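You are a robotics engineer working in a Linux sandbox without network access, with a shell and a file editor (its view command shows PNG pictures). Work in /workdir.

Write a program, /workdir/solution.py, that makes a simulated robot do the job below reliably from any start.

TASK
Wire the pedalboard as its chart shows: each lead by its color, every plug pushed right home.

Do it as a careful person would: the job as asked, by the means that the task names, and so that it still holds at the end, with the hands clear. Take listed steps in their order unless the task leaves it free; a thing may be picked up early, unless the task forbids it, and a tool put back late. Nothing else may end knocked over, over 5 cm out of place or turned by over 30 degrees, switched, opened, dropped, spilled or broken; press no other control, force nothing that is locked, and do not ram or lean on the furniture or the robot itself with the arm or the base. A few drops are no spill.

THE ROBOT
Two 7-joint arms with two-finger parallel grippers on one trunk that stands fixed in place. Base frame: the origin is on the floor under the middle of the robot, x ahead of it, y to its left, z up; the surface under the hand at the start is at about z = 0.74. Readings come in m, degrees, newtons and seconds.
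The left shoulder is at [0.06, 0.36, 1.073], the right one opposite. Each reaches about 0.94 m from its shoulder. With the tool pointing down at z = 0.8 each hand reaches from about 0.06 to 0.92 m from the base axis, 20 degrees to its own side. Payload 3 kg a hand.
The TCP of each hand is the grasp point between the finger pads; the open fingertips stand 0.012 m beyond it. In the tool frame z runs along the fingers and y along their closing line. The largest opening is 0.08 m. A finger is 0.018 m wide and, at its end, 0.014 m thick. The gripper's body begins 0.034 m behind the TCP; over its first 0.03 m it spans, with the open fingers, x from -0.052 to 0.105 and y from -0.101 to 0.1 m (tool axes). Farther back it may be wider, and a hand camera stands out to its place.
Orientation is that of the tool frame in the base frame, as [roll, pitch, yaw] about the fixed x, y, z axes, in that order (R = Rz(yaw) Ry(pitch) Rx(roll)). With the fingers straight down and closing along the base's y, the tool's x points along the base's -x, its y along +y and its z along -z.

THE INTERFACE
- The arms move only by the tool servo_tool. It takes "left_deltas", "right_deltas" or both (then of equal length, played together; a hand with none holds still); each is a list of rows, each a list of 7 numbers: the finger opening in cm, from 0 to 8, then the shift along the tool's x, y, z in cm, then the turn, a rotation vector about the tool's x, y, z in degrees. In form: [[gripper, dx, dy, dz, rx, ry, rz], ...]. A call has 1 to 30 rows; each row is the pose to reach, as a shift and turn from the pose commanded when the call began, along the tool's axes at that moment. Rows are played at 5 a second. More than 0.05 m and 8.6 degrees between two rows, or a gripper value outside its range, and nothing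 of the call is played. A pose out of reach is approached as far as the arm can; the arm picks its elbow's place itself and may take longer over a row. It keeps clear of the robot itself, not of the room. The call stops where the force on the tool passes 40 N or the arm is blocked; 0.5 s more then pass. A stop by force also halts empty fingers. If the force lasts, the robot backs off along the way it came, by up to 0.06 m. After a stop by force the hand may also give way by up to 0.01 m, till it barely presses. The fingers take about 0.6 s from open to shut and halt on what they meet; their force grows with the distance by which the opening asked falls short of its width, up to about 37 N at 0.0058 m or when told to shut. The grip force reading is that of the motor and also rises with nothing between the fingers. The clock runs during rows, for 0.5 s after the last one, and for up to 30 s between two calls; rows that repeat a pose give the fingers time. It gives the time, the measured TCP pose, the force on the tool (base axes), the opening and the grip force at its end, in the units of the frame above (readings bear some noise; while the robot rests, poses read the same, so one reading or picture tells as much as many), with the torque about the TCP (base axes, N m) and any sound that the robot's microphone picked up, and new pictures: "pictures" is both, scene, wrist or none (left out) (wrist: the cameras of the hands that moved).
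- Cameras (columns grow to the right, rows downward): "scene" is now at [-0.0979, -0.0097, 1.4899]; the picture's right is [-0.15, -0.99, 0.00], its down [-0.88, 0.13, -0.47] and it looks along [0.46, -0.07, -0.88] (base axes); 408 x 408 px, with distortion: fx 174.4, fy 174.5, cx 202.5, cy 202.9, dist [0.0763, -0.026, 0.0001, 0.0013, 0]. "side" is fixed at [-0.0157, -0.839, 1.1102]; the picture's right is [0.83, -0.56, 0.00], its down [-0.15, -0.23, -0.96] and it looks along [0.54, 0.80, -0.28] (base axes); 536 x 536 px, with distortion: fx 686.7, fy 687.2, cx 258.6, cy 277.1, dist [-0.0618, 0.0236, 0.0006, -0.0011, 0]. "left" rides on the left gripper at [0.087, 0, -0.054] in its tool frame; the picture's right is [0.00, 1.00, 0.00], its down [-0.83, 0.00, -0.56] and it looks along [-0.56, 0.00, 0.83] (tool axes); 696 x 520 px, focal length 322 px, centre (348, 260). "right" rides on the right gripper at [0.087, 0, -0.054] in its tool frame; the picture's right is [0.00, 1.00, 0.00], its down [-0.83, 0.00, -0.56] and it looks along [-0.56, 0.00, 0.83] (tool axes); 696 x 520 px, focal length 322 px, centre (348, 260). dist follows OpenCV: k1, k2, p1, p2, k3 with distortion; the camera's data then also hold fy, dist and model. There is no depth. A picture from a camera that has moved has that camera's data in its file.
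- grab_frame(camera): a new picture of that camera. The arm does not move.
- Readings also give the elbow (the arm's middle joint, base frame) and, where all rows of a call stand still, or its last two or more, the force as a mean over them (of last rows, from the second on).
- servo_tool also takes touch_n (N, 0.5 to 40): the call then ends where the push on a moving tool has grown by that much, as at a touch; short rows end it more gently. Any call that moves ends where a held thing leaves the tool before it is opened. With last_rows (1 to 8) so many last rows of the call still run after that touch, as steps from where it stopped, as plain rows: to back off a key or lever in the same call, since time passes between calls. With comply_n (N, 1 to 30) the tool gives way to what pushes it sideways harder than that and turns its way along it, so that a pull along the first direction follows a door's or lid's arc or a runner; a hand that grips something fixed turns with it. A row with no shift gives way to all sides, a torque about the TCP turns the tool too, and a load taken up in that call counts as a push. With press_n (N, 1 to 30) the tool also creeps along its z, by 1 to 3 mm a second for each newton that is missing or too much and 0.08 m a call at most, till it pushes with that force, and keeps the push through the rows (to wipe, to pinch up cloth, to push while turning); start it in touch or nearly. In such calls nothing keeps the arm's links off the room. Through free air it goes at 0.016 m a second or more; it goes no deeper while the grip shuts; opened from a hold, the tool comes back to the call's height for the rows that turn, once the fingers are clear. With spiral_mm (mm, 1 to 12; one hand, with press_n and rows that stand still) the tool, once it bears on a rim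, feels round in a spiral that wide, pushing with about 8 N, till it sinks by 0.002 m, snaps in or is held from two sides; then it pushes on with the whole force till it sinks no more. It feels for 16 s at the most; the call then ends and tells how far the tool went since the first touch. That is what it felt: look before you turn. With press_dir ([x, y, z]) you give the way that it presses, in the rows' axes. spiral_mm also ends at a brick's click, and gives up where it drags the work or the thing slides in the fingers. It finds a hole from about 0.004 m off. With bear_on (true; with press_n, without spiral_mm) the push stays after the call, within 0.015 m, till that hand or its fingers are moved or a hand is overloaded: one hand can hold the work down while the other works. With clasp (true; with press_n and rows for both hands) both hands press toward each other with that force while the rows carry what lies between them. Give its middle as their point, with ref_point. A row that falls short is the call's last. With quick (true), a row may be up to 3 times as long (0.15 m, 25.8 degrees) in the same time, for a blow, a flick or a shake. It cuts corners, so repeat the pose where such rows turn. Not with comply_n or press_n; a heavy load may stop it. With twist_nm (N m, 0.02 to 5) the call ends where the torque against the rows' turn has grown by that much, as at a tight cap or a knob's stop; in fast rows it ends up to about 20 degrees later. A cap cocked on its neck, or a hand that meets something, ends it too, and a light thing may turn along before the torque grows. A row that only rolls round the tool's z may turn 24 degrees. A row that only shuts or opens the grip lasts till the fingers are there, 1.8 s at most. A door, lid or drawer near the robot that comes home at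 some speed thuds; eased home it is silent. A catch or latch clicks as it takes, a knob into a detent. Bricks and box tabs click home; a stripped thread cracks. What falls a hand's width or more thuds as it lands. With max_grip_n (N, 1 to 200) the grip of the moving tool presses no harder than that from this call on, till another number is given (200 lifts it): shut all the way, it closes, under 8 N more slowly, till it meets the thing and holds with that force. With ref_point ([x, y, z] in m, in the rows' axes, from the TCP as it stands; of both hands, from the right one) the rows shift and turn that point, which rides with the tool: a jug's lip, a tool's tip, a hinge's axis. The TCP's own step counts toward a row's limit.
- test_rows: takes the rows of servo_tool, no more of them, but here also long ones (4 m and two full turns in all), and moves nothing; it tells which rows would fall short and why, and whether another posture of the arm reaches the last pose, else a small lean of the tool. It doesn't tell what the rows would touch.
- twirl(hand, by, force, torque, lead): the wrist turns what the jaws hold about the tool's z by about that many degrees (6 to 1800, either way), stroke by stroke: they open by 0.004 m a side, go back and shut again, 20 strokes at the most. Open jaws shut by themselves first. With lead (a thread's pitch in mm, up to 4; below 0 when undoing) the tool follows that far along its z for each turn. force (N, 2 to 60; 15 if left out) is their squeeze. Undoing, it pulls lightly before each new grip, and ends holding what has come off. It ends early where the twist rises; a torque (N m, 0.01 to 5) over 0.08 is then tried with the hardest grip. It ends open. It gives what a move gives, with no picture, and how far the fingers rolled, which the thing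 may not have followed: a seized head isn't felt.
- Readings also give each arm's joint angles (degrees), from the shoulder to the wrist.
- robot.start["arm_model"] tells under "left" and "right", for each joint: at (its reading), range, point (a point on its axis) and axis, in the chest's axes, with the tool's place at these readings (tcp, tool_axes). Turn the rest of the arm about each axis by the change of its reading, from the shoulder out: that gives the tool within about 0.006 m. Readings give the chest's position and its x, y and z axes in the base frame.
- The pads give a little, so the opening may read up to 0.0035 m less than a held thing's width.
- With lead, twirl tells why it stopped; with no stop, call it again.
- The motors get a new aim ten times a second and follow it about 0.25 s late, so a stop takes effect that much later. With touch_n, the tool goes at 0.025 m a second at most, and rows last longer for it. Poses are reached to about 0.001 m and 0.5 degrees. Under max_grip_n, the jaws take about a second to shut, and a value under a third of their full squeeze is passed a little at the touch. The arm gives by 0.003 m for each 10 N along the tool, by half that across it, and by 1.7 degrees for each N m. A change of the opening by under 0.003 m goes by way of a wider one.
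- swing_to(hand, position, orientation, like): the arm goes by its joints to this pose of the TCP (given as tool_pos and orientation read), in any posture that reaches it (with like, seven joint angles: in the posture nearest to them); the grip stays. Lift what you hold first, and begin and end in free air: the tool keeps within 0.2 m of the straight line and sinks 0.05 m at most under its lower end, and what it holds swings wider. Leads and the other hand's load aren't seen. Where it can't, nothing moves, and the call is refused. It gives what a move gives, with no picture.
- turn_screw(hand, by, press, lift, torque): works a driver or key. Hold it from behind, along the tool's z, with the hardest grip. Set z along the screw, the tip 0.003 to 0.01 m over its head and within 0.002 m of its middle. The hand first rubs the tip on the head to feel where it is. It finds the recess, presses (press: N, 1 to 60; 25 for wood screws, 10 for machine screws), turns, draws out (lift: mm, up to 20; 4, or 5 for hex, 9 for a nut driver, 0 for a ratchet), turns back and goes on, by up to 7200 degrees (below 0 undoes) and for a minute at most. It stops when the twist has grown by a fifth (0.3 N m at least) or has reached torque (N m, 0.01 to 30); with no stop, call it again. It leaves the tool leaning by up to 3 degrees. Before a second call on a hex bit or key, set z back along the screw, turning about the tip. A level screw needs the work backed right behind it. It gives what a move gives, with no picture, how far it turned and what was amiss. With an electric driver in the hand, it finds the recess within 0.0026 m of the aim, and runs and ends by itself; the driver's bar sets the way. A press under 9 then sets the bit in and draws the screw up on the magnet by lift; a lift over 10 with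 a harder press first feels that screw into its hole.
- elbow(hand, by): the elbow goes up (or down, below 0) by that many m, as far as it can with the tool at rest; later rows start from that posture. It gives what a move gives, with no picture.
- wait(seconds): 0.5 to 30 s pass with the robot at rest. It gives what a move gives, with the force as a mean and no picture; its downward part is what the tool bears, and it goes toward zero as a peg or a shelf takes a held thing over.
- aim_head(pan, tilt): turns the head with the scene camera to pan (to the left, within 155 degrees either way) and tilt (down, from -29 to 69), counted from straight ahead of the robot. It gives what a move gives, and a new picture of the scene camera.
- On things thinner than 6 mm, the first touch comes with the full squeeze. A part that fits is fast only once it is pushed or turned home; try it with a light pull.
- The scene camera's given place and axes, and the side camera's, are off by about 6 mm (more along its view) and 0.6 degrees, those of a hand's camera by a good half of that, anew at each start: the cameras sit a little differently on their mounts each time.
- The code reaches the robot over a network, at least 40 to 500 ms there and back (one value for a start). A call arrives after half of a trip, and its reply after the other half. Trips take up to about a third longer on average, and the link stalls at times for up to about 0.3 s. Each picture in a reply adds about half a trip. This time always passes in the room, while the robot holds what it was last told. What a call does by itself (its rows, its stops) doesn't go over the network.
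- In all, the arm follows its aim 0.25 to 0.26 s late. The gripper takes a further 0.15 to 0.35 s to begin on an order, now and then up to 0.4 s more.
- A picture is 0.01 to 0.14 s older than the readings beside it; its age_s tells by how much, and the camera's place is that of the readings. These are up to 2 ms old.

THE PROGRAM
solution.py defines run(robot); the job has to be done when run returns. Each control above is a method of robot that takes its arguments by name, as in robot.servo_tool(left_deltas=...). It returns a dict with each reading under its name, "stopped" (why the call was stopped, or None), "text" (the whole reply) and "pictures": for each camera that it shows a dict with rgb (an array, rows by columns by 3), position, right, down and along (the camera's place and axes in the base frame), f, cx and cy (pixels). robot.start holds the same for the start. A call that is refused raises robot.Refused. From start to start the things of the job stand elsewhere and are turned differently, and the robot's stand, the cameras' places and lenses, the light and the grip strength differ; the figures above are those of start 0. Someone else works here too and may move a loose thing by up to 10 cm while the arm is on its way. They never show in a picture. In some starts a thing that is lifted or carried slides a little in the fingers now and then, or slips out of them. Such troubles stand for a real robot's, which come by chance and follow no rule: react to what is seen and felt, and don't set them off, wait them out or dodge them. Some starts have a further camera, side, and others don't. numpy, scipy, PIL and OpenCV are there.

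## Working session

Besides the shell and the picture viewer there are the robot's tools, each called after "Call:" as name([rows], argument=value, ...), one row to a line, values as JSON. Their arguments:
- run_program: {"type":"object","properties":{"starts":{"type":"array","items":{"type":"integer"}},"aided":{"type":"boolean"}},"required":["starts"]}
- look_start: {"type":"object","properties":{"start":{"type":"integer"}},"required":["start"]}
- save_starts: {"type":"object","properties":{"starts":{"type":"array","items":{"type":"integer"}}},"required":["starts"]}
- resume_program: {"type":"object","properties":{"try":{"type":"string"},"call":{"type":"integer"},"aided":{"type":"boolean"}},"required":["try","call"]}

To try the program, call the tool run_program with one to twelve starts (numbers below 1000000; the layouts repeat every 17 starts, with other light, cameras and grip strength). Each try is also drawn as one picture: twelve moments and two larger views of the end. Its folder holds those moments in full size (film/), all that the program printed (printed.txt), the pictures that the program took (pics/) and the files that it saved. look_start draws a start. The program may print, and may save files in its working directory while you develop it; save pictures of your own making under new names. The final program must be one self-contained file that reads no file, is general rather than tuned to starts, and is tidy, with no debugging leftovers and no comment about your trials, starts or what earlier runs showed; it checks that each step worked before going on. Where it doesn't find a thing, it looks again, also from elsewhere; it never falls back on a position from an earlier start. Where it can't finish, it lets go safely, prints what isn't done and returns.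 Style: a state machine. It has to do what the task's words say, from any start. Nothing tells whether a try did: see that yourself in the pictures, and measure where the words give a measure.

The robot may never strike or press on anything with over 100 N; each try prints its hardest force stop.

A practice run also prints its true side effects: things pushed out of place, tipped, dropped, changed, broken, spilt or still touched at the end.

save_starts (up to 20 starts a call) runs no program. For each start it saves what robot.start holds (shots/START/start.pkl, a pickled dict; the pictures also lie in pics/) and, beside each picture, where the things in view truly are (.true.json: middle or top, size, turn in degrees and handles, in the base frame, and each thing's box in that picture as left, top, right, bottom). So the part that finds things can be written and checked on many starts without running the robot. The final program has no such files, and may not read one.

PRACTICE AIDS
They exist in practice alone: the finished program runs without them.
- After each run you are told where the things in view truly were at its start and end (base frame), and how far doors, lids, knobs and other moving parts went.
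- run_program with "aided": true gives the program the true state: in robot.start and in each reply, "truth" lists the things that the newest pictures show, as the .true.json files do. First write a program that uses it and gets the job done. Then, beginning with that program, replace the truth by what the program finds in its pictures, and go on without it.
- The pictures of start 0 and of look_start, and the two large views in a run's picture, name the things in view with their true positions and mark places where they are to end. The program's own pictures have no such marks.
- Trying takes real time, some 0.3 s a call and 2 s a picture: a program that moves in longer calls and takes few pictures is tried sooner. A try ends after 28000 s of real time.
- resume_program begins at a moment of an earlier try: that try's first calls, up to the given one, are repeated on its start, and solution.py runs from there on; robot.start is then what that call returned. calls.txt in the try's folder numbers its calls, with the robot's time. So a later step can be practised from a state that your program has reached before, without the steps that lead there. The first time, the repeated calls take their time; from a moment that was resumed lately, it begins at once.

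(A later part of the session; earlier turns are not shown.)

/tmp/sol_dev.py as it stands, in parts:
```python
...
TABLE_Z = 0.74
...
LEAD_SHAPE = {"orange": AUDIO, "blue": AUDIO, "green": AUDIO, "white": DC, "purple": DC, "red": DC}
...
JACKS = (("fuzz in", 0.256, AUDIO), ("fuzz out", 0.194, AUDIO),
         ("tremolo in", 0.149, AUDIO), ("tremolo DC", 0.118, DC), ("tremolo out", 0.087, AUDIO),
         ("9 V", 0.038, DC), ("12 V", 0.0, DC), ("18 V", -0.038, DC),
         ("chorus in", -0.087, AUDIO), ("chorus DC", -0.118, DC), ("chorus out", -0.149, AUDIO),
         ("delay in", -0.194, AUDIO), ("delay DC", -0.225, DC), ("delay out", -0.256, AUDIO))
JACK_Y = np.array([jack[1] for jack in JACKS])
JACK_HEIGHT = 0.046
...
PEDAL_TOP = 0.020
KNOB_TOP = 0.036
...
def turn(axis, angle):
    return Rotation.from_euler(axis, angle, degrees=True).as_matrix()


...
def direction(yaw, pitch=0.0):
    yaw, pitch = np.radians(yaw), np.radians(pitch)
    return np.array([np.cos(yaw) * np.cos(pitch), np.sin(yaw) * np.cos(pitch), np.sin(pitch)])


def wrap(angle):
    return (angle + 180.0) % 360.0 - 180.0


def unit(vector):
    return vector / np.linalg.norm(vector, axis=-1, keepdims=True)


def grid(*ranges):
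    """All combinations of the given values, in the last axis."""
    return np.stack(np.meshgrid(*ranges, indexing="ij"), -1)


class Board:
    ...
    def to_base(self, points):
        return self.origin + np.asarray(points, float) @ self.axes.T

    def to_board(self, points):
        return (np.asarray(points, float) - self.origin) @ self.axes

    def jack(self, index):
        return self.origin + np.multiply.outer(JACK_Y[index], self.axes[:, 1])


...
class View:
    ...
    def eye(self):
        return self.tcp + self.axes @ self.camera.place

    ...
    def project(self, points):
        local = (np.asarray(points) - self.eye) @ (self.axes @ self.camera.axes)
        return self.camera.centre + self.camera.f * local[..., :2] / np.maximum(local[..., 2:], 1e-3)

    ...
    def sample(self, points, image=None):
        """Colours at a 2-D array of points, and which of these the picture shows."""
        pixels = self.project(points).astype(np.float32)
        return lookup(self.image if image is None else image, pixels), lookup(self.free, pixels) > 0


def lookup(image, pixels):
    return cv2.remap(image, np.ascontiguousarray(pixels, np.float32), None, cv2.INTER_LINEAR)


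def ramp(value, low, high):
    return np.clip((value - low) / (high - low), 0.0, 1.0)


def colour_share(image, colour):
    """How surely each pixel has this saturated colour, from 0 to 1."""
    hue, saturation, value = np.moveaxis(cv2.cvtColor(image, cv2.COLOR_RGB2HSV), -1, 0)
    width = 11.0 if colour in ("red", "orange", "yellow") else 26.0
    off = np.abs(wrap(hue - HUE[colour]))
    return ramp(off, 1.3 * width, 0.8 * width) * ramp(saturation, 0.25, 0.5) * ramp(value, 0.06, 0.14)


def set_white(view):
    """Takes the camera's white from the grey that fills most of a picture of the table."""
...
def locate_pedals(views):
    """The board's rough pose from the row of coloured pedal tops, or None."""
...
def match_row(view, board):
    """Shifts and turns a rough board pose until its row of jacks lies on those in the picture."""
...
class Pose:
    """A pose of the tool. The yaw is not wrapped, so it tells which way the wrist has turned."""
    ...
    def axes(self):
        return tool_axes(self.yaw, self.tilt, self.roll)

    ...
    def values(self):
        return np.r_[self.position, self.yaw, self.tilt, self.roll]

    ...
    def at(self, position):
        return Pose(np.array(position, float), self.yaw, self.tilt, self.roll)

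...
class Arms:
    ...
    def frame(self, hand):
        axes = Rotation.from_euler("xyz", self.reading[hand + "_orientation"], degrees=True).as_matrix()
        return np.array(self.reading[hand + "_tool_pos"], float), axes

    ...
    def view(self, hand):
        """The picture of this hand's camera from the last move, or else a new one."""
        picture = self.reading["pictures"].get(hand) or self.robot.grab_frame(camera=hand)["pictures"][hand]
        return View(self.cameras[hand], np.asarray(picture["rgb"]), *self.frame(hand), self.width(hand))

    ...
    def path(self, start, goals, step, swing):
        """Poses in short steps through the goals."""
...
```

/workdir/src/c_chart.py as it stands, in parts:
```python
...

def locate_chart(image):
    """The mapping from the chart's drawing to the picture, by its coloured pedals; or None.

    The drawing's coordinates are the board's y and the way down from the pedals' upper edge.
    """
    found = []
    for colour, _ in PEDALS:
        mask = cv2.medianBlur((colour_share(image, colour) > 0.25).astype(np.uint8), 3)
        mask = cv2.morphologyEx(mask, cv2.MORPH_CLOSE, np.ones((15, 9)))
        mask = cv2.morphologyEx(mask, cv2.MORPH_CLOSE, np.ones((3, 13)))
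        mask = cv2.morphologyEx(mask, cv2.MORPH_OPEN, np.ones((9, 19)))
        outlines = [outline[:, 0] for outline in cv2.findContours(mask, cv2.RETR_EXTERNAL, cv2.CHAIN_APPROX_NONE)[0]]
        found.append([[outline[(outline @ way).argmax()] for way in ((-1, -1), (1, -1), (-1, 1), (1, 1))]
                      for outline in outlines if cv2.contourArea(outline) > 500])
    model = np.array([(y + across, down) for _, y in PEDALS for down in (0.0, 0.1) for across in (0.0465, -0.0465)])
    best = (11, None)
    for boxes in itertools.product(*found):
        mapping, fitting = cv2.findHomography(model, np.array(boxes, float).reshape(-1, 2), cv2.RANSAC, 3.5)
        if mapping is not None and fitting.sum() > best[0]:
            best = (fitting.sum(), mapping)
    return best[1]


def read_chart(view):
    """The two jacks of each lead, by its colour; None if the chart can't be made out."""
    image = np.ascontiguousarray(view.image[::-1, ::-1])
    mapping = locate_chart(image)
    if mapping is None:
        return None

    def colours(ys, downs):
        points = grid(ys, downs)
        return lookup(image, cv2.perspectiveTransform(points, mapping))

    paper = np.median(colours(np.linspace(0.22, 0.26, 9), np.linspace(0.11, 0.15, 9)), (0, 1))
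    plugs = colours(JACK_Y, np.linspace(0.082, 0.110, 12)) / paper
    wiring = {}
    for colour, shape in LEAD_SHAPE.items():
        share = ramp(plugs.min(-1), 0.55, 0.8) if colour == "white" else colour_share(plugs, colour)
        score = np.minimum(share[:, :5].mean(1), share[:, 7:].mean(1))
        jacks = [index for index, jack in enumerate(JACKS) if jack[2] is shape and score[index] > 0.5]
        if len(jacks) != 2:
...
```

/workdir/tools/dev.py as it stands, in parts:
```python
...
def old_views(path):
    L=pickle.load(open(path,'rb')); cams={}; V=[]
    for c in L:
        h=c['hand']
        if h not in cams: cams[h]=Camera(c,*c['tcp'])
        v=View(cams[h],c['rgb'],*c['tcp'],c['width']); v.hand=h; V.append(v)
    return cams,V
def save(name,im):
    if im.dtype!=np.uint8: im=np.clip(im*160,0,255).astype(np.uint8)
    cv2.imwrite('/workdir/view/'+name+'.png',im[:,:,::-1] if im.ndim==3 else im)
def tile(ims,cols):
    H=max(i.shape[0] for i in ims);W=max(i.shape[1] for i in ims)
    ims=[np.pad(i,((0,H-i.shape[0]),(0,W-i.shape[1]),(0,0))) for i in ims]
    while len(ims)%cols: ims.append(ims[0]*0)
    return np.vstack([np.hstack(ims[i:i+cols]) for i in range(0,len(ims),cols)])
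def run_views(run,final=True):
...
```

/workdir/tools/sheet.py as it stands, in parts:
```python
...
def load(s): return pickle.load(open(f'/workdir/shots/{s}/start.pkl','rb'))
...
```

View /workdir/view/a.png

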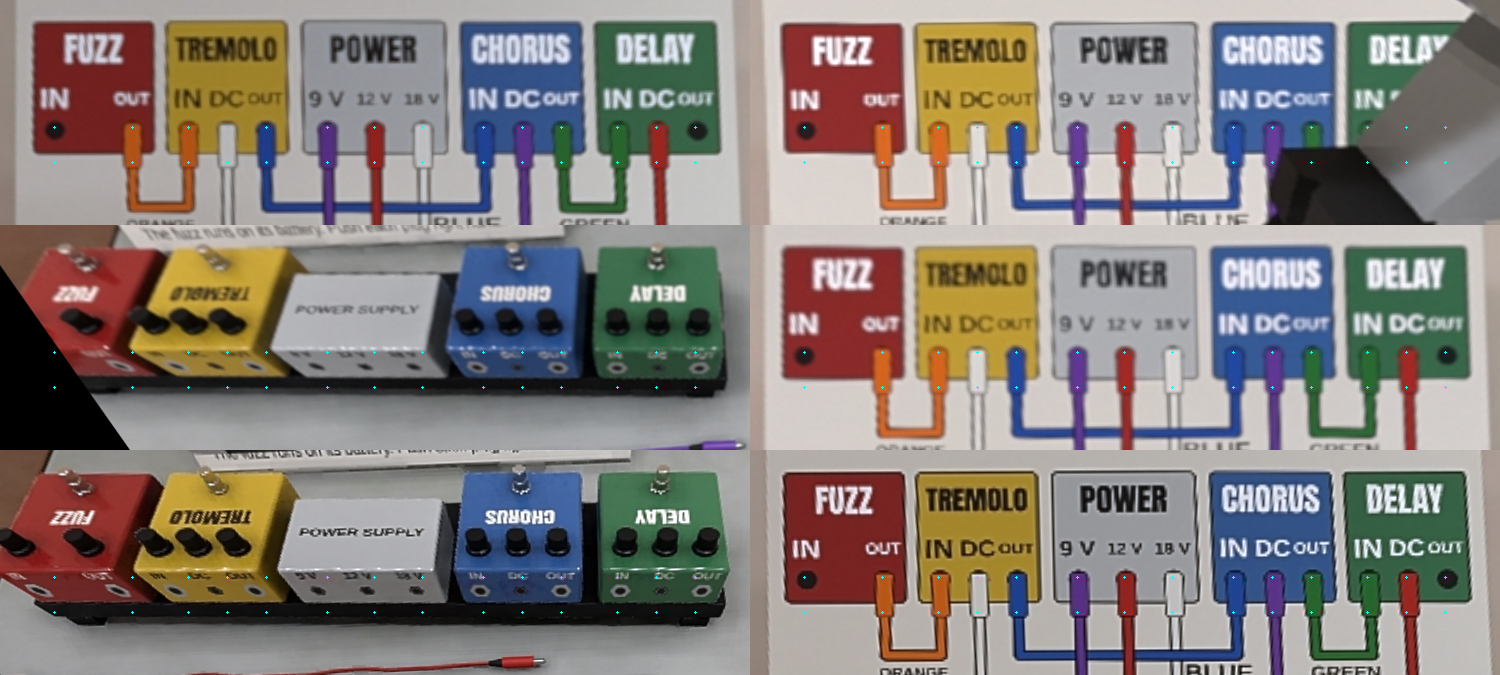

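```bash
cd /workdir && python3 - <<'E'
s=open('src/c_chart.py').read()
s=s.replace('''def locate_chart(image):
    """The mapping from the chart's drawing to the picture, by its coloured pedals; or None.
''','''def chart_mappings(image):
    """Mappings from the chart's drawing to the picture, one for each row of coloured pedals in it.
''')
a=s.index('    best = (11, None)')
s=s[:a]+'''    for boxes in itertools.product(*found):
        mapping, fitting = cv2.findHomography(model, np.array(boxes, float).reshape(-1, 2), cv2.RANSAC, 3.5)
        if mapping is not None and fitting.sum() >= 11:
            yield mapping


def read_chart(view):
    """The two jacks of each lead, by its colour; None if the chart can't be made out."""
    image = np.ascontiguousarray(view.image[::-1, ::-1])
    for mapping, shift in itertools.product(chart_mappings(image), (0.0, -0.002, 0.002)):
        def colours(ys, downs):
            return lookup(image, cv2.perspectiveTransform(grid(ys, downs), mapping))

        paper = np.median(colours(np.linspace(0.22, 0.26, 9), np.linspace(0.11, 0.15, 9)), (0, 1))
        plugs = colours(JACK_Y + shift, np.linspace(0.082, 0.110, 12)) / np.maximum(paper, 0.05)
        wiring = {}
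        for colour, shape in LEAD_SHAPE.items():
            share = ramp(plugs.min(-1), 0.55, 0.8) if colour == "white" else colour_share(plugs, colour)
            score = np.minimum(share[:, :5].mean(1), share[:, 7:].mean(1))
            wiring[colour] = [index for index, jack in enumerate(JACKS) if jack[2] is shape and score[index] > 0.5]
        used = [*itertools.chain(*wiring.values())]
        if all(len(jacks) == 2 for jacks in wiring.values()) and len(set(used)) == len(used):
            return wiring
    return None
'''
open('src/c_chart.py','w').write(s)
E
cat > /tmp/t4.py <<'E'
import sys; sys.path.insert(0,'/workdir/tools')
from dev import *
for run in ('008_start0','008_start7','008_start16'):
    cams,V=run_views(run)
    for v in V[:2]: set_white(v)
    print(read_chart(V[-1]))
ims=[];B={}
for s in range(12):
    cams,V=old_views(f'/workdir/runs/006_start{s}/shots.pkl')
    for v in V[2:]: set_white(v)
    b=locate_pedals(V[:2]); b=max([match_row(v,b) for v in V[:2]],key=lambda x:x[1])[0]; B[s]=(*b.origin,b.yaw)
    if s in (0,2,3,7,9,11):
        P=b.to_base(grid(np.arange(0.03,-0.33,-.001),np.arange(.38,-.38,-.001),[TABLE_Z+.006-b.origin[2]])[:,:,0])
        (i0,s0),(i1,s1)=V[2].sample(P),V[3].sample(P)
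        use0=s0&((P[...,1]>(V[2].eye[1]+V[3].eye[1])/2)|~s1) if V[2].eye[1]>V[3].eye[1] else s0&((P[...,1]<(V[2].eye[1]+V[3].eye[1])/2)|~s1)
        ims.append(np.where(use0[...,None],i0,i1))
pickle.dump(B,open('/tmp/boards.pkl','wb'))
save('a',tile(ims,2))
E
python3 /tmp/t4.py
```

```text
{'orange': [1, 2], 'blue': [4, 8], 'green': [10, 11], 'white': [3, 7], 'purple': [5, 9], 'red': [6, 12]}
{'orange': [1, 2], 'blue': [4, 8], 'green': [10, 11], 'white': [3, 7], 'purple': [5, 9], 'red': [6, 12]}
{'orange': [1, 2], 'blue': [4, 8], 'green': [10, 11], 'white': [3, 7], 'purple': [5, 9], 'red': [6, 12]}
```

View /workdir/view/a.png

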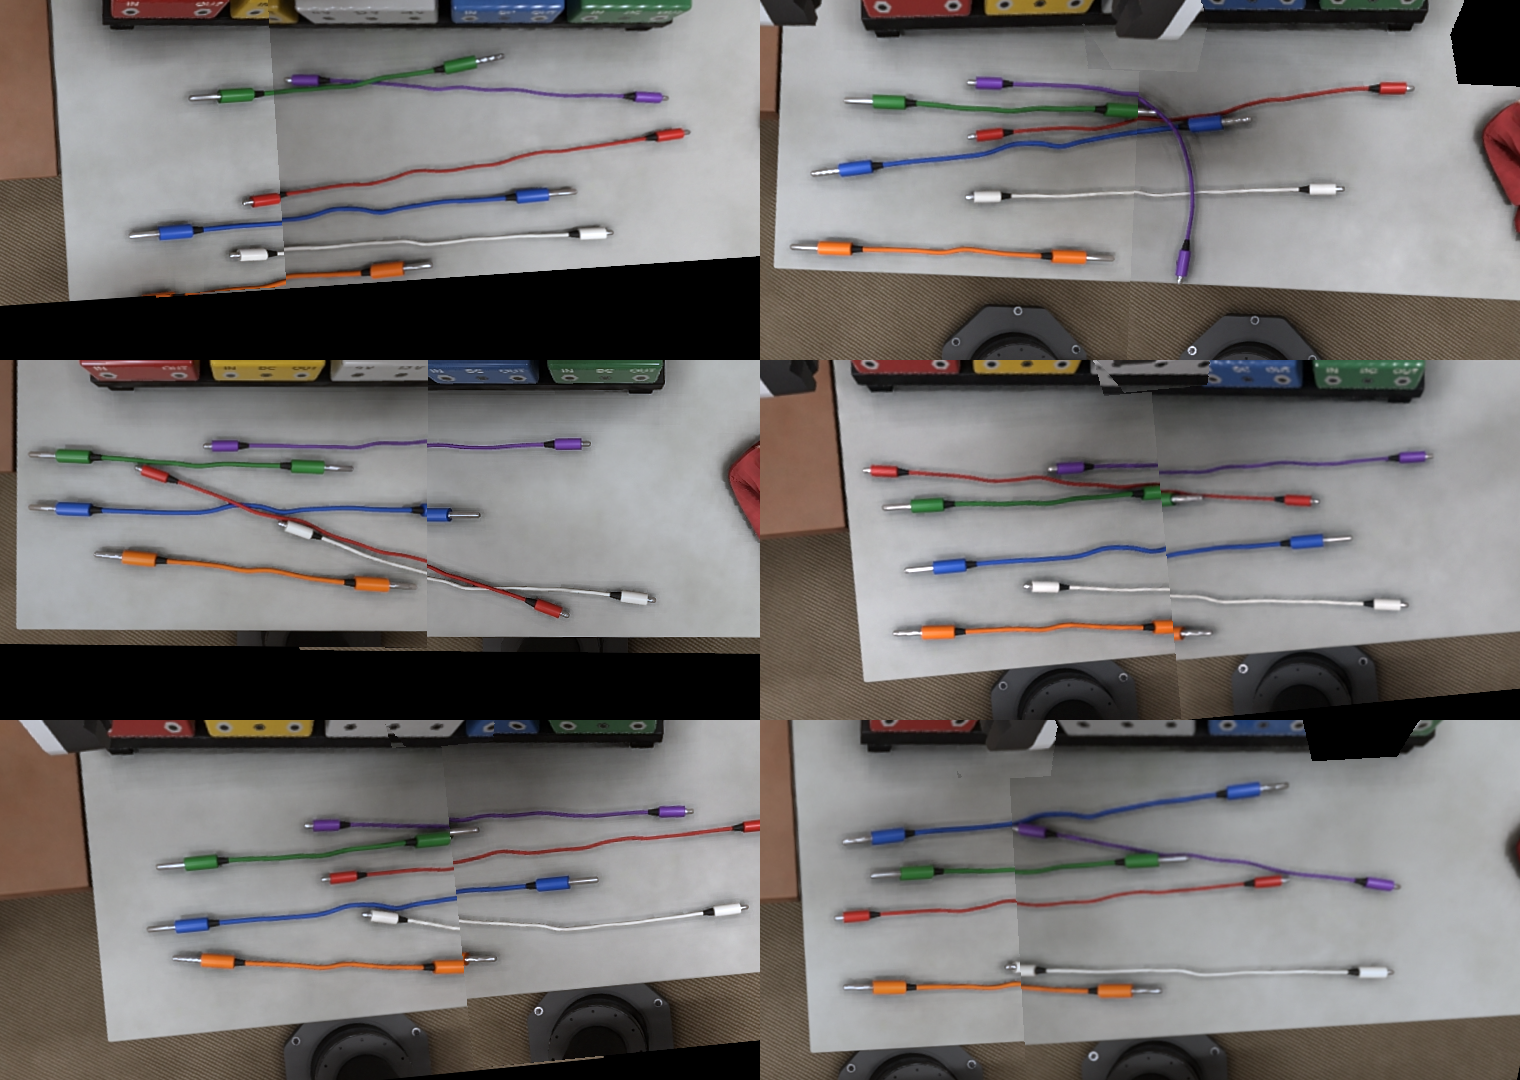

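```bash
cd /workdir && cat > src/d_plugs.py <<'E'

# ---------------------------------------------------------------- finding plugs

@dataclass(frozen=True)
class Plug:
    """The middle of a plug's body and the way that its pin points."""
    colour: str
    centre: np.ndarray
    yaw: float
    pitch: float = 0.0
    score: float = 0.0

    @property
    def shape(self):
        return LEAD_SHAPE[self.colour]

    @property
    def axis(self):
        return direction(self.yaw, self.pitch)

    def along(self, distance):
        return self.centre + np.multiply.outer(distance, self.axis)

    @property
    def tip(self):
        return self.along(self.shape.body / 2 + self.shape.pin)

    @property
    def root(self):
        return self.along(-self.shape.body / 2 - self.shape.cone)


class Shades:
    """A picture's pixels sorted into the leads' colours, black and bare table."""

    def __init__(self, view):
        self.view = view
        self.image = cv2.GaussianBlur(view.image, (0, 0), 0.6)
        light = self.image.mean(-1)
        self.chroma = np.ptp(self.image, axis=-1) / np.maximum(self.image.max(-1), 0.2)
        small = cv2.resize(np.clip(120 * light, 0, 255).astype(np.uint8), None, fx=0.25, fy=0.25, interpolation=cv2.INTER_AREA)
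        size = 2 * int(np.clip(3.0 / (view.eye[2] - TABLE_Z), 9, 30)) + 1
        ground = cv2.resize(cv2.medianBlur(small, size).astype(np.float32) / 120, light.shape[::-1])
        self.contrast = light / np.maximum(ground, 0.55)
        self.black = ramp(self.image.max(-1), 0.42, 0.24) * ramp(np.ptp(self.image, axis=-1), 0.17, 0.09)
        self.shares = {}

    def share(self, colour):
        if colour not in self.shares:
            white = ramp(self.contrast, 1.02, 1.14) * ramp(self.chroma, 0.25, 0.15)
            self.shares[colour] = white if colour == "white" else colour_share(self.image, colour)
        return self.shares[colour]

    def clutter(self):
        """How surely each pixel shows something else than the table."""
        return np.maximum.reduce([ramp(self.chroma, 0.2, 0.35), ramp(self.contrast, 1.08, 1.2), self.black])

    def plug_scores(self, colour, centres, axes):
        """How well the picture shows a plug at each of these poses, from 0 to 1."""
        shape, view = LEAD_SHAPE[colour], self.view
        across = unit(np.cross(axes, centres - view.eye))

        def mean(image, alongs, sides):
            a, b = grid(alongs, sides).reshape(-1, 2).T[:, None, :, None]
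            pixels = view.project(centres[:, None] + a * axes[:, None] + b * across[:, None])
            return lookup(image * view.free, pixels).mean(1)

        share, half, radius = self.share(colour), shape.body / 2, shape.radius
        length = np.linspace(-0.8, 0.8, 6) * half
        body = mean(share, length, np.array([-0.65, 0.0, 0.65]) * radius)
        beside = mean(share, length, np.array([-1.5, 1.5]) * radius)
        ahead = mean(share, [half + 0.005], np.array([-0.8, 0.8]) * radius)
        cone = mean(self.black, -half - np.array([0.0035, 0.0055, 0.0075]), np.array([-0.4, 0.4]) * shape.cone_radius)
        return np.clip(body - 0.5 * beside - 0.15 * ahead, 0, 1) * (0.4 + 0.6 * cone)

    def best_plug(self, colour, centre, shifts, yaws):
        """The best of the poses around `centre` on a level grid."""
        poses = grid(shifts, shifts, [0.0], yaws).reshape(-1, 4)
        centres = centre + poses[:, :3]
        scores = self.plug_scores(colour, centres, direction(poses[:, 3], 0 * poses[:, 3]).T)
        best = scores.argmax()
        return Plug(colour, centres[best], wrap(poses[best, 3]), 0.0, float(scores[best]))

    def plugs(self, colour, board, plugged):
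        """The plugs of this colour that lie before the board; `plugged` are the jacks in use."""
        shape = LEAD_SHAPE[colour]
        height = TABLE_Z + shape.radius - board.origin[2]
        points = board.to_base(grid(np.arange(-0.42, 0.0, 0.001), np.arange(-0.52, 0.52, 0.001), [height])[:, :, 0])
        share, shown = self.view.sample(points, self.share(colour) * self.beside_board(board, plugged))
        size = int(1500 * shape.radius) | 1
        disc = cv2.getStructuringElement(cv2.MORPH_ELLIPSE, (size, size)).astype(np.float32)
        thick = cv2.filter2D(share * shown, -1, disc / disc.sum())
        labels, count = ndimage.label(thick > 0.72)
        found = []
        for index, box in enumerate(ndimage.find_objects(labels), 1):
            spots = points[box][labels[box] == index]
            if 8 < len(spots) < 1500:
                rough = self.best_plug(colour, spots.mean(0), np.arange(-0.009, 0.0091, 0.003), np.arange(0.0, 360.0, 10.0))
                found.append(self.best_plug(colour, rough.centre, np.arange(-0.003, 0.0031, 0.00075),
                                            rough.yaw + np.arange(-9.0, 9.1, 1.5)))
        return [plug for plug in found if plug.score > 0.45]

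    def beside_board(self, board, plugged):
        """0 where the picture shows the pedals or a plug in its jack, else 1."""
        mask = np.ones(self.black.shape, np.uint8)
        boxes = [grid([-0.004, 0.13], [-0.28, 0.28], [-0.022, PEDAL_TOP])]
        boxes += [grid([-JACKS[index][2].body - 0.002, 0.0], JACK_Y[index] + [-0.008, 0.008], [-0.007, 0.007]) for index in plugged]
        for corners in boxes:
            pixels = np.clip(self.view.project(board.to_base(corners.reshape(-1, 3))), -1e5, 1e5)
            cv2.fillConvexPoly(mask, cv2.convexHull(pixels.astype(np.int32)), 0)
        return mask


def merge_plugs(plugs):
    """Keeps the clearest of the sightings that are of one and the same plug."""
    kept = []
    for plug in sorted(plugs, key=lambda plug: -plug.score):
        if all(np.linalg.norm(plug.centre - other.centre) > 0.025 or abs(wrap(plug.yaw - other.yaw)) > 60 for other in kept):
            kept.append(plug)
    return kept
E
cat >> tools/dev.py <<'E'
def draw_plug(im,v,p,col=(0,255,255),k=1):
    a,b=v.project(np.array([p.root,p.tip]))*k
    cv2.line(im,tuple(map(int,a)),tuple(map(int,b)),col,1); cv2.circle(im,tuple(map(int,b)),3,col,1)
E
cat > /tmp/t5.py <<'E'
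import sys; sys.path.insert(0,'/workdir/tools')
from dev import *
B=pickle.load(open('/tmp/boards.pkl','rb'))
for s in range(12):
    cams,V=old_views(f'/workdir/runs/006_start{s}/shots.pkl')
    for v in V[2:]: set_white(v)
    b=Board(*B[s]); t=time.time()
    S=[Shades(v) for v in V[2:]]
    out=''
    for c in LEAD_SHAPE:
        P=merge_plugs([p for sh in S for p in sh.plugs(c,b,[])])
        out+=' '+c[:2]+':'+','.join('(%d %d %d|%.0f)'%(*(b.to_board(p.centre)[:2]*[-1000,1000]),wrap(p.yaw-b.yaw),p.score*10) for p in P)
    print(s,'%.1fs'%(time.time()-t),out)
E
python3 /tmp/t5.py
```

```text
0 2.4s  or:(240 -8 -84|10),(256 175 -81|6),(240 36 92|6),(66 498 -3|5),(264 219 106|5) bl:(198 207 95|10),(164 -152 -84|10) gr:(65 147 93|10),(34 -79 -79|9),(68 520 26|5),(84 516 169|5) wh:(221 132 95|10),(204 -212 -90|9) pu:(49 75 88|10),(66 -267 -93|9) re:(168 118 100|10),(104 -289 -81|10),(101 -404 -115|5)
1 1.9s  or:(244 16 -104|10),(192 243 77|10),(204 199 -104|5) bl:(133 288 82|10),(185 -69 -98|10) gr:(99 60 -99|9),(53 284 77|9) wh:(166 186 82|10),(237 -151 -103|9),(221 233 21|5) pu:(67 142 77|10),(150 -193 -102|9) re:(105 214 77|10),(188 -189 -101|10)
2 2.2s  or:(226 71 -92|10),(216 305 86|10) bl:(94 -66 -85|10),(138 285 96|10),(95 -30 99|5) gr:(80 19 -94|10),(72 251 87|9) wh:(163 167 90|10),(158 -183 -91|10),(204 -443 166|6),(87 163 59|5) pu:(232 -54 172|10),(49 162 87|10),(86 -41 54|5) re:(101 164 93|10),(57 -253 -89|10)
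3 1.9s  or:(194 8 -95|10),(167 240 83|10),(248 -15 -84|7) bl:(120 -60 -90|10),(118 307 86|10) gr:(76 72 -93|9),(65 305 86|8) wh:(140 81 72|10),(208 -253 -98|10),(238 -163 48|6),(176 -453 163|5) pu:(55 154 91|10),(53 -187 -88|10) re:(214 -173 -110|10),(83 226 71|10)
4 2.0s  or:(240 187 89|10),(246 -44 -92|10) bl:(158 -91 -86|10),(182 270 95|10) gr:(117 63 -91|9),(115 295 89|9) wh:(190 135 87|10),(211 -213 -93|10),(39 -402 103|5),(9 -203 -129|5),(100 79 -28|5) pu:(57 89 96|10),(26 -254 -85|9) re:(53 279 82|10),(104 -133 -96|10)
5 2.0s  or:(244 20 -100|10),(184 245 77|10),(4 507 -172|5) bl:(182 -106 -98|10),(142 255 84|9) gr:(38 208 86|6) wh:(195 34 88|10),(197 -316 -89|10),(252 -468 158|7),(14 -90 162|5),(8 -498 96|5) pu:(75 89 80|10),(123 -255 -98|10) re:(152 -128 -93|10),(108 286 84|9)
6 1.8s  or:(194 -22 -91|10),(185 212 84|10),(194 24 96|5) bl:(156 -98 -95|10),(139 268 89|10) gr:(39 18 -95|10),(28 253 87|10) wh:(225 108 90|10),(230 -233 -92|10),(242 90 -60|6),(72 -416 113|5),(69 64 -139|5) pu:(52 95 83|10),(98 -242 -95|9) re:(73 287 87|10),(100 -128 -93|10)
7 2.1s  or:(236 -30 -90|10),(241 203 92|10),(29 494 14|5) bl:(143 -171 -84|10),(176 191 95|10) gr:(102 -17 -86|10),(115 212 93|9),(64 508 63|6) wh:(197 95 90|10),(214 -247 -94|10),(24 -446 113|5) pu:(77 69 95|10),(66 -272 -86|9) re:(101 -160 -91|10),(80 257 88|10)
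8 2.2s  or:(218 43 -104|10),(176 264 81|10),(205 86 75|6),(180 221 -97|5) bl:(170 -90 -98|10),(132 266 85|10) gr:(93 18 -97|10),(66 243 82|9) wh:(174 134 84|10),(228 -205 -99|10),(83 -412 -14|5) pu:(60 125 85|10),(91 -224 -94|9) re:(99 224 84|10),(149 -187 -97|10)
9 2.2s  or:(216 -70 -88|10),(209 163 84|10) bl:(134 -173 -85|10),(175 189 95|10) gr:(90 -50 -84|9),(112 179 95|9),(64 492 12|8) wh:(166 -3 81|10),(159 -348 -82|10),(39 289 -18|5) pu:(74 54 89|10),(61 -291 -90|10) re:(120 34 97|10),(75 -376 -85|10)
10 2.2s  or:(210 192 96|10),(191 -38 -86|10),(22 462 -148|5) bl:(135 -170 -83|10),(172 190 97|10) gr:(73 -30 -92|9),(58 198 86|8) wh:(186 -228 -92|10),(175 119 90|10),(157 -515 159|6) pu:(44 46 85|10),(77 -294 -93|9) re:(122 -148 -99|10),(129 261 99|10)
11 2.2s  or:(240 260 91|10),(237 18 -91|10),(64 512 -11|6),(241 216 -91|5) bl:(88 260 99|10),(40 -103 -81|10) gr:(108 -8 -86|10),(122 223 93|9) wh:(220 120 91|10),(222 -233 -92|9) pu:(78 100 80|10),(133 -240 -98|9) re:(169 293 94|10),(130 -127 -82|10)
```

```bash
cd /workdir && python3 - <<'E'
import cv2,numpy as np,glob
a=cv2.imread('shots/0/pics/000_side.png'); b=cv2.imread('shots/0/pics/000_scene.png')
fs=sorted(glob.glob('runs/008_start0/film/*')); print(fs)
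ims=[cv2.resize(a,(760,760),interpolation=cv2.INTER_CUBIC),cv2.resize(b,(760,760),interpolation=cv2.INTER_CUBIC)]
c=cv2.imread(fs[4]); print(c.shape)
cv2.imwrite('view/a.png',np.hstack(ims))
E
```

```text
['runs/008_start0/film/00_0s.png', 'runs/008_start0/film/01_6s.png', 'runs/008_start0/film/02_6s.png', 'runs/008_start0/film/03_15s.png', 'runs/008_start0/film/04_21s.png', 'runs/008_start0/film/05_21s.png', 'runs/008_start0/film/06_28s.png', 'runs/008_start0/film/07_28s.png', 'runs/008_start0/film/08_34s.png', 'runs/008_start0/film/09_41s.png', 'runs/008_start0/film/10_41s.png', 'runs/008_start0/film/11_43s.png']
(400, 640, 3)
```

View /workdir/view/a.png

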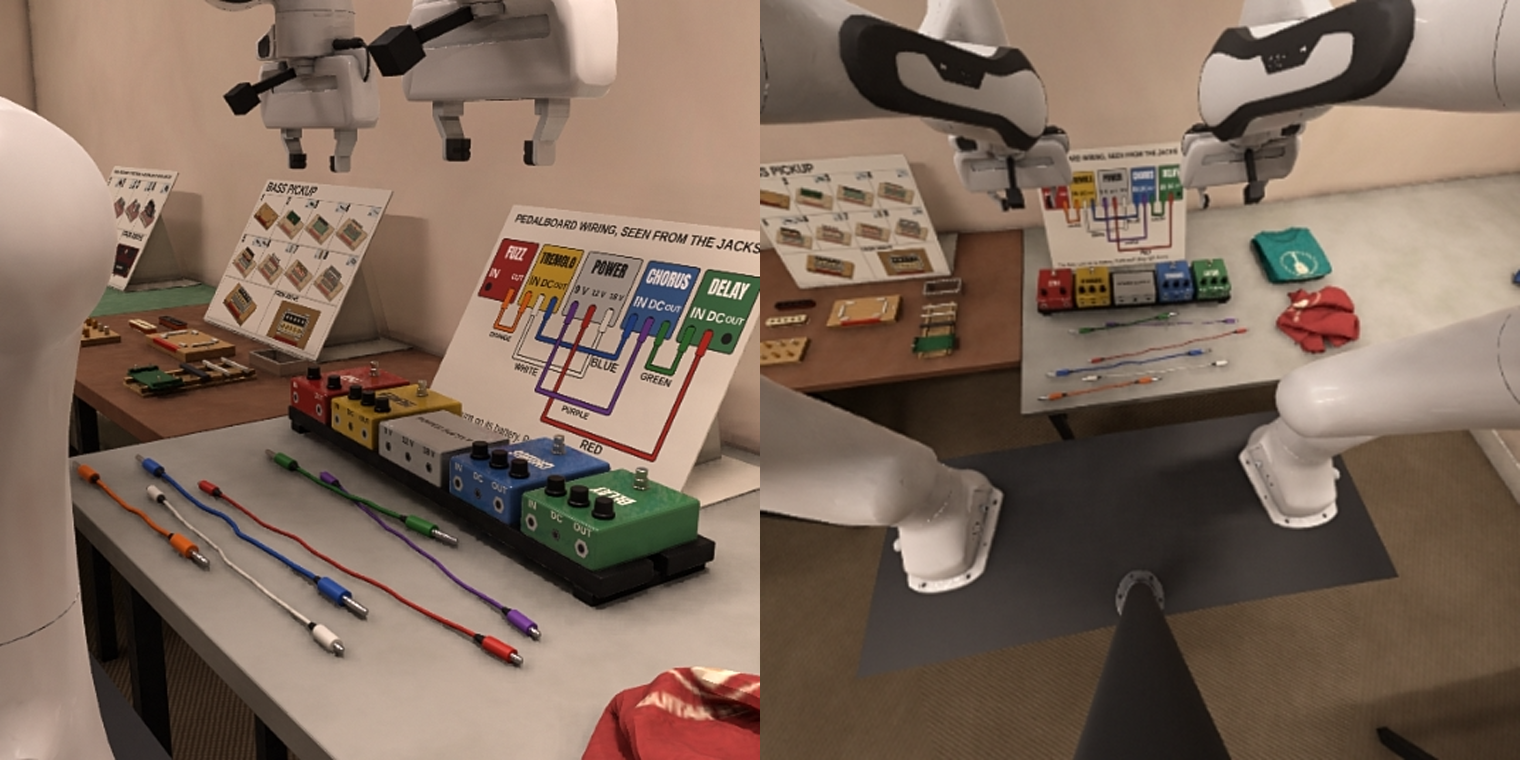

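```bash
cd /workdir && python3 - <<'E'
s=open('src/d_plugs.py').read()
s=s.replace('''        return np.clip(body - 0.5 * beside - 0.15 * ahead, 0, 1) * (0.4 + 0.6 * cone)
''','''        cable = mean(share, -half - shape.cone - np.array([0.003, 0.006, 0.009]), [0.0])
        return np.clip(body - 0.5 * beside - 0.15 * ahead, 0, 1) * (0.3 + 0.55 * cone + 0.15 * cable)
''')
open('src/d_plugs.py','w').write(s)
E
cat > src/n_grasps.py <<'E'

# ---------------------------------------------------------------- choosing a grasp

FINGER_TIP = 0.012
FINGER_HALF_WIDTH = 0.009
FINGER_THICKNESS = 0.014


def hand_points(opening):
    """Points on the underside of the hand and its camera, in the tool frame."""
    inner, outer = opening / 2, opening / 2 + FINGER_THICKNESS
    parts = [grid([-0.009, 0.009], [-outer, -inner, inner, outer], [FINGER_TIP, -0.008]),
             grid([-0.009, 0.009], [-outer - 0.014, outer + 0.014], [-0.026]),
             grid([-0.015, 0.015], np.linspace(-0.088, 0.088, 19), [-0.034]),
             grid([-0.022, 0.022], np.linspace(-0.102, 0.102, 21), [-0.048, -0.065]),
             grid([-0.052, -0.03], [-0.02, 0.0, 0.02], [-0.04, -0.06]),
             grid([0.092], [-0.016, 0.0, 0.016], [-0.046]),
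             grid([0.114], [-0.016, 0.0, 0.016], [-0.062])]
    return np.vstack([part.reshape(-1, 3) for part in parts])


def clearance(board, plugged, points):
    """The least distance from these points to the pedals, their knobs and the plugs in their jacks."""
    boxes = [(-0.006, 0.15, -0.285, 0.285, -0.016), (0.0, 0.13, -0.275, 0.275, PEDAL_TOP),
             (0.014, 0.13, 0.07, 0.275, KNOB_TOP), (0.014, 0.13, -0.275, -0.07, KNOB_TOP)]
    for index in plugged:
        _, y, shape = JACKS[index]
        boxes.append((-shape.body - shape.cone, 0.0, y - shape.radius, y + shape.radius, shape.radius))
    x0, x1, y0, y1, top = np.array(boxes).T
    x, y, z = board.to_board(points).T[..., None]
    gaps = np.stack([np.maximum(x0 - x, x - x1), np.maximum(y0 - y, y - y1), z - top])
    return float((np.linalg.norm(np.maximum(gaps, 0.0), axis=0) + np.minimum(gaps.max(0), 0.0)).min())


@dataclass(frozen=True)
class Grasp:
    """Where the open fingers go. The skew is the angle by which the plug points to their left."""
    plug: Plug
    pose: Pose
    opening: float
    skew: float
    cost: float


def grasp_pose(plug, along, skew, tilt, table_z):
    """The pose that has the plug's axis well on the pads, as low as the table allows."""
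    pose = Pose(plug.centre, plug.yaw - skew, tilt)
    point, fingers = plug.along(along), pose.axes[:, 2]
    lowest = table_z + 0.0008 + FINGER_TIP * abs(fingers[2]) + FINGER_HALF_WIDTH * abs(pose.axes[2, 0])
    depth = max(0.004, (lowest - point[2]) / abs(fingers[2]))
    return pose.at(point - depth * fingers)


def straddle(plug, along, skew):
    """The least opening that lets the fingers down beside a plug which lies skew between them."""
    shape = plug.shape
    half = shape.body / 2
    spots = np.arange(-half - 0.08, half + shape.pin, 0.001)
    radii = np.select([spots > half, spots > -half, spots > -half - shape.cone],
                      [shape.pin_radius, shape.radius, shape.cone_radius], shape.cable_radius + 0.001)
    outline = np.column_stack([np.tile(spots - along, 2), np.r_[radii, -radii]]) @ turn("z", skew)[:2, :2].T
    return 2 * np.abs(outline[np.abs(outline[:, 0]) < FINGER_HALF_WIDTH + 0.0015, 1]).max()


def clutter_round(plug, shades):
    """A function that tells how surely other things than this plug lie at some points."""
    clutter = shades.clutter() * shades.view.free
    shape, half = plug.shape, plug.shape.body / 2
    for front, back, radius in ((half, -half, shape.radius + 0.0015), (half + shape.pin, -half - shape.cone - 0.012, 0.0055)):
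        hoops = np.cross(plug.axis, direction(plug.yaw + 90.0)), direction(plug.yaw + 90.0)
        angles = np.linspace(0, 2 * np.pi, 12)
        ring = radius * (np.outer(np.cos(angles), hoops[0]) + np.outer(np.sin(angles), hoops[1]))
        pixels = shades.view.project(np.vstack([plug.along(front + 0.002) + ring, plug.along(back - 0.002) + ring]))
        cv2.fillConvexPoly(clutter, cv2.convexHull(np.round(pixels).astype(np.int32)), 0.0)
    return lambda points: lookup(clutter, shades.view.project(points))


def grasps(plug, shades, board, plugged):
    """The ways to take hold of a plug that keep the hand off the board, the best first."""
    clutter = clutter_round(plug, shades)
    table_z = board.origin[2] - JACK_HEIGHT + 0.0005
    half = plug.shape.body / 2
    options = []
    for skew in (0, -12, 12, -24, 24, -34, 34, -43, 43, -51, 51, -58, 58, -64, 64):
        for along, spare in itertools.product((-0.002, 0.002, -0.006, -half - 0.005, -half - 0.016), (0.007, 0.004)):
            opening = straddle(plug, along, skew) + 2 * spare
            if opening > 0.08:
                continue
            points = hand_points(opening)
            for lean in (4.0, 14.0, 24.0):
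                pose = grasp_pose(plug, along, skew, np.clip(lean + plug.pitch * np.cos(np.radians(skew)), -15, 24), table_z)
                room = clearance(board, plugged, pose.position + points @ pose.axes.T)
                if room < 0.003:
                    continue
                sides = np.r_[np.linspace(0.0, 0.5, 8) * opening, opening / 2 + np.linspace(0.001, 0.015, 8)]
                spots = grid(np.linspace(-0.01, 0.01, 11), np.r_[sides, -sides], [0.0])[:, :, 0]
                spots = plug.along(along) + spots @ turn("z", pose.yaw).T
                found = clutter(spots).reshape(11, 2, 2, 8)
                between, beneath = found[:, :, 0].mean((0, 2)).sum(), found[:, :, 1].mean((0, 2)).sum()
                cost = (abs(skew) / 30 + 0.02 * lean + (50 * abs(along + 0.002) if along > -half else 2.5)
                        + 40 * (0.007 - spare) + 60 * max(0.0, 0.009 - room) + 12 * between + 9 * beneath)
                options.append(Grasp(plug, pose, opening, skew, float(cost)))
                if room > 0.009:
                    break
    return sorted(options, key=lambda grasp: grasp.cost)
E
cat > /tmp/t6.py <<'E'
import sys; sys.path.insert(0,'/workdir/tools')
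from dev import *
B=pickle.load(open('/tmp/boards.pkl','rb'))
for s in range(12):
    cams,V=old_views(f'/workdir/runs/006_start{s}/shots.pkl')
    for v in V[2:]: set_white(v)
    b=Board(*B[s]); b.origin[2]=.786; t=time.time()
    S=[Shades(v) for v in V[2:]]
    out=''
    for c in LEAD_SHAPE:
        F=[(p,sh) for sh in S for p in sh.plugs(c,b,[])]
        P=merge_plugs([p for p,_ in F])[:2]
        out+=' '+c[:2]+':'
        for p in P:
            sh=[h for q,h in F if q is p][0]
            G=grasps(p,sh,b,[])
            out+='(d%d '%(-1000*b.to_board(p.centre)[0])+('none' if not G else 's%d t%d c%.1f'%(G[0].skew,G[0].pose.tilt,G[0].cost))+')'
    print(s,'%.1fs'%(time.time()-t),out)
E
python3 /tmp/t6.py
```

```text
0 4.6s  or:(d240 s0 t4 c0.9)(d256 s0 t4 c0.1) bl:(d198 s0 t4 c0.1)(d164 s0 t4 c0.3) gr:(d65 s58 t24 c8.9)(d34 s-64 t24 c8.4) wh:(d224 s0 t4 c5.6)(d204 s0 t4 c0.1) pu:(d49 s58 t24 c11.5)(d66 s-58 t24 c2.8) re:(d168 s0 t4 c2.9)(d104 s0 t4 c0.2)
1 3.9s  or:(d244 s0 t4 c9.3)(d192 s64 t4 c3.6) bl:(d133 s0 t4 c0.1)(d185 s0 t4 c2.3) gr:(d99 s34 t4 c5.3)(d53 s51 t24 c4.1) wh:(d165 s0 t4 c3.3)(d237 s0 t4 c0.1) pu:(d67 s64 t4 c15.7)(d150 s0 t4 c0.1) re:(d104 s0 t14 c1.4)(d188 s0 t4 c0.1)
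2 4.2s  or:(d226 s0 t4 c9.6)(d216 s0 t4 c8.4) bl:(d138 s0 t4 c0.1)(d93 s-34 t14 c2.3) gr:(d80 s-51 t14 c12.5)(d72 s51 t24 c6.2) wh:(d163 s0 t4 c0.5)(d158 s0 t4 c0.1) pu:(d232 s0 t4 c1.8)(d49 s58 t24 c14.9) re:(d100 s64 t4 c7.5)(d57 s-58 t24 c6.0)
3 4.1s  or:(d194 s0 t4 c1.5)(d167 s0 t4 c1.7) bl:(d120 s0 t4 c0.9)(d118 s0 t4 c3.7) gr:(d76 s-64 t4 c8.6)(d65 s51 t24 c4.4) wh:(d140 s58 t4 c4.4)(d208 s0 t4 c0.1) pu:(d55 s58 t24 c14.0)(d53 s-58 t24 c5.1) re:(d214 s64 t4 c3.4)(d83 s24 t24 c7.2)
4 4.2s  or:(d240 s64 t4 c6.4)(d246 s0 t4 c7.5) bl:(d158 s0 t4 c0.1)(d182 s0 t4 c1.9) gr:(d117 s0 t4 c7.5)(d115 s0 t4 c0.6) wh:(d190 s0 t4 c2.9)(d211 s0 t4 c0.1) pu:(d57 s64 t24 c5.9)(d26 none) re:(d53 s58 t14 c5.8)(d104 s24 t4 c1.2)
5 4.1s  or:(d244 s58 t4 c7.0)(d184 s0 t4 c0.2) bl:(d182 s0 t4 c1.9)(d142 s0 t4 c0.3) gr:(d38 s64 t24 c5.9) wh:(d194 s0 t4 c4.0)(d197 s0 t4 c0.1) pu:(d75 s51 t4 c5.4)(d123 s0 t4 c0.1) re:(d152 s0 t4 c0.6)(d108 s0 t4 c0.1)
6 4.0s  or:(d194 s0 t4 c4.2)(d185 s0 t4 c1.4) bl:(d156 s0 t4 c1.0)(d139 s0 t4 c0.2) gr:(d39 none)(d28 none) wh:(d225 s0 t4 c8.3)(d230 s0 t4 c0.1) pu:(d52 s51 t24 c8.7)(d98 s34 t4 c1.2) re:(d73 s-24 t4 c0.9)(d100 s43 t4 c3.8)
7 4.3s  or:(d236 s0 t4 c8.6)(d241 s0 t4 c1.7) bl:(d143 s0 t4 c0.2)(d176 s0 t4 c1.6) gr:(d102 s0 t24 c4.9)(d115 s0 t4 c0.3) wh:(d197 s0 t4 c0.2)(d214 s0 t4 c0.1) pu:(d77 s51 t24 c5.9)(d66 s-64 t4 c5.2) re:(d101 s-43 t4 c2.5)(d80 s-34 t4 c2.1)
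8 4.0s  or:(d218 s0 t4 c1.3)(d176 s-64 t4 c3.5) bl:(d170 s0 t4 c0.1)(d132 s64 t4 c5.8) gr:(d93 s-64 t4 c5.0)(d66 s64 t4 c3.2) wh:(d174 s0 t4 c3.7)(d228 s0 t4 c0.1) pu:(d60 s58 t14 c12.2)(d91 s-43 t14 c1.8) re:(d99 s12 t24 c3.1)(d149 s0 t4 c0.1)
9 4.3s  or:(d216 s64 t4 c2.8)(d209 s0 t4 c0.5) bl:(d134 s0 t4 c0.4)(d175 s0 t4 c1.5) gr:(d90 s-64 t4 c10.2)(d112 s0 t4 c0.9) wh:(d166 s0 t4 c6.7)(d159 s0 t4 c0.1) pu:(d68 s58 t14 c7.3)(d61 s12 t4 c2.9) re:(d120 s0 t4 c2.4)(d75 s0 t4 c0.1)
10 4.4s  or:(d210 s0 t4 c6.4)(d191 s0 t4 c7.3) bl:(d135 s0 t4 c2.9)(d172 s0 t4 c0.9) gr:(d73 s-64 t4 c6.8)(d58 s51 t24 c6.9) wh:(d175 s0 t4 c5.4)(d186 s0 t4 c0.1) pu:(d44 s58 t24 c12.2)(d77 s12 t4 c0.5) re:(d122 s0 t4 c4.8)(d129 s0 t4 c0.1)
11 4.5s  or:(d240 s0 t4 c0.1)(d237 s0 t4 c2.1) bl:(d88 s-24 t4 c1.0)(d40 s-58 t24 c6.1) gr:(d108 s0 t4 c2.7)(d122 s0 t4 c0.6) wh:(d220 s0 t4 c3.7)(d222 s0 t4 c0.1) pu:(d78 s51 t4 c5.8)(d133 s0 t4 c0.1) re:(d169 s0 t4 c0.1)(d131 s0 t4 c1.8)
```

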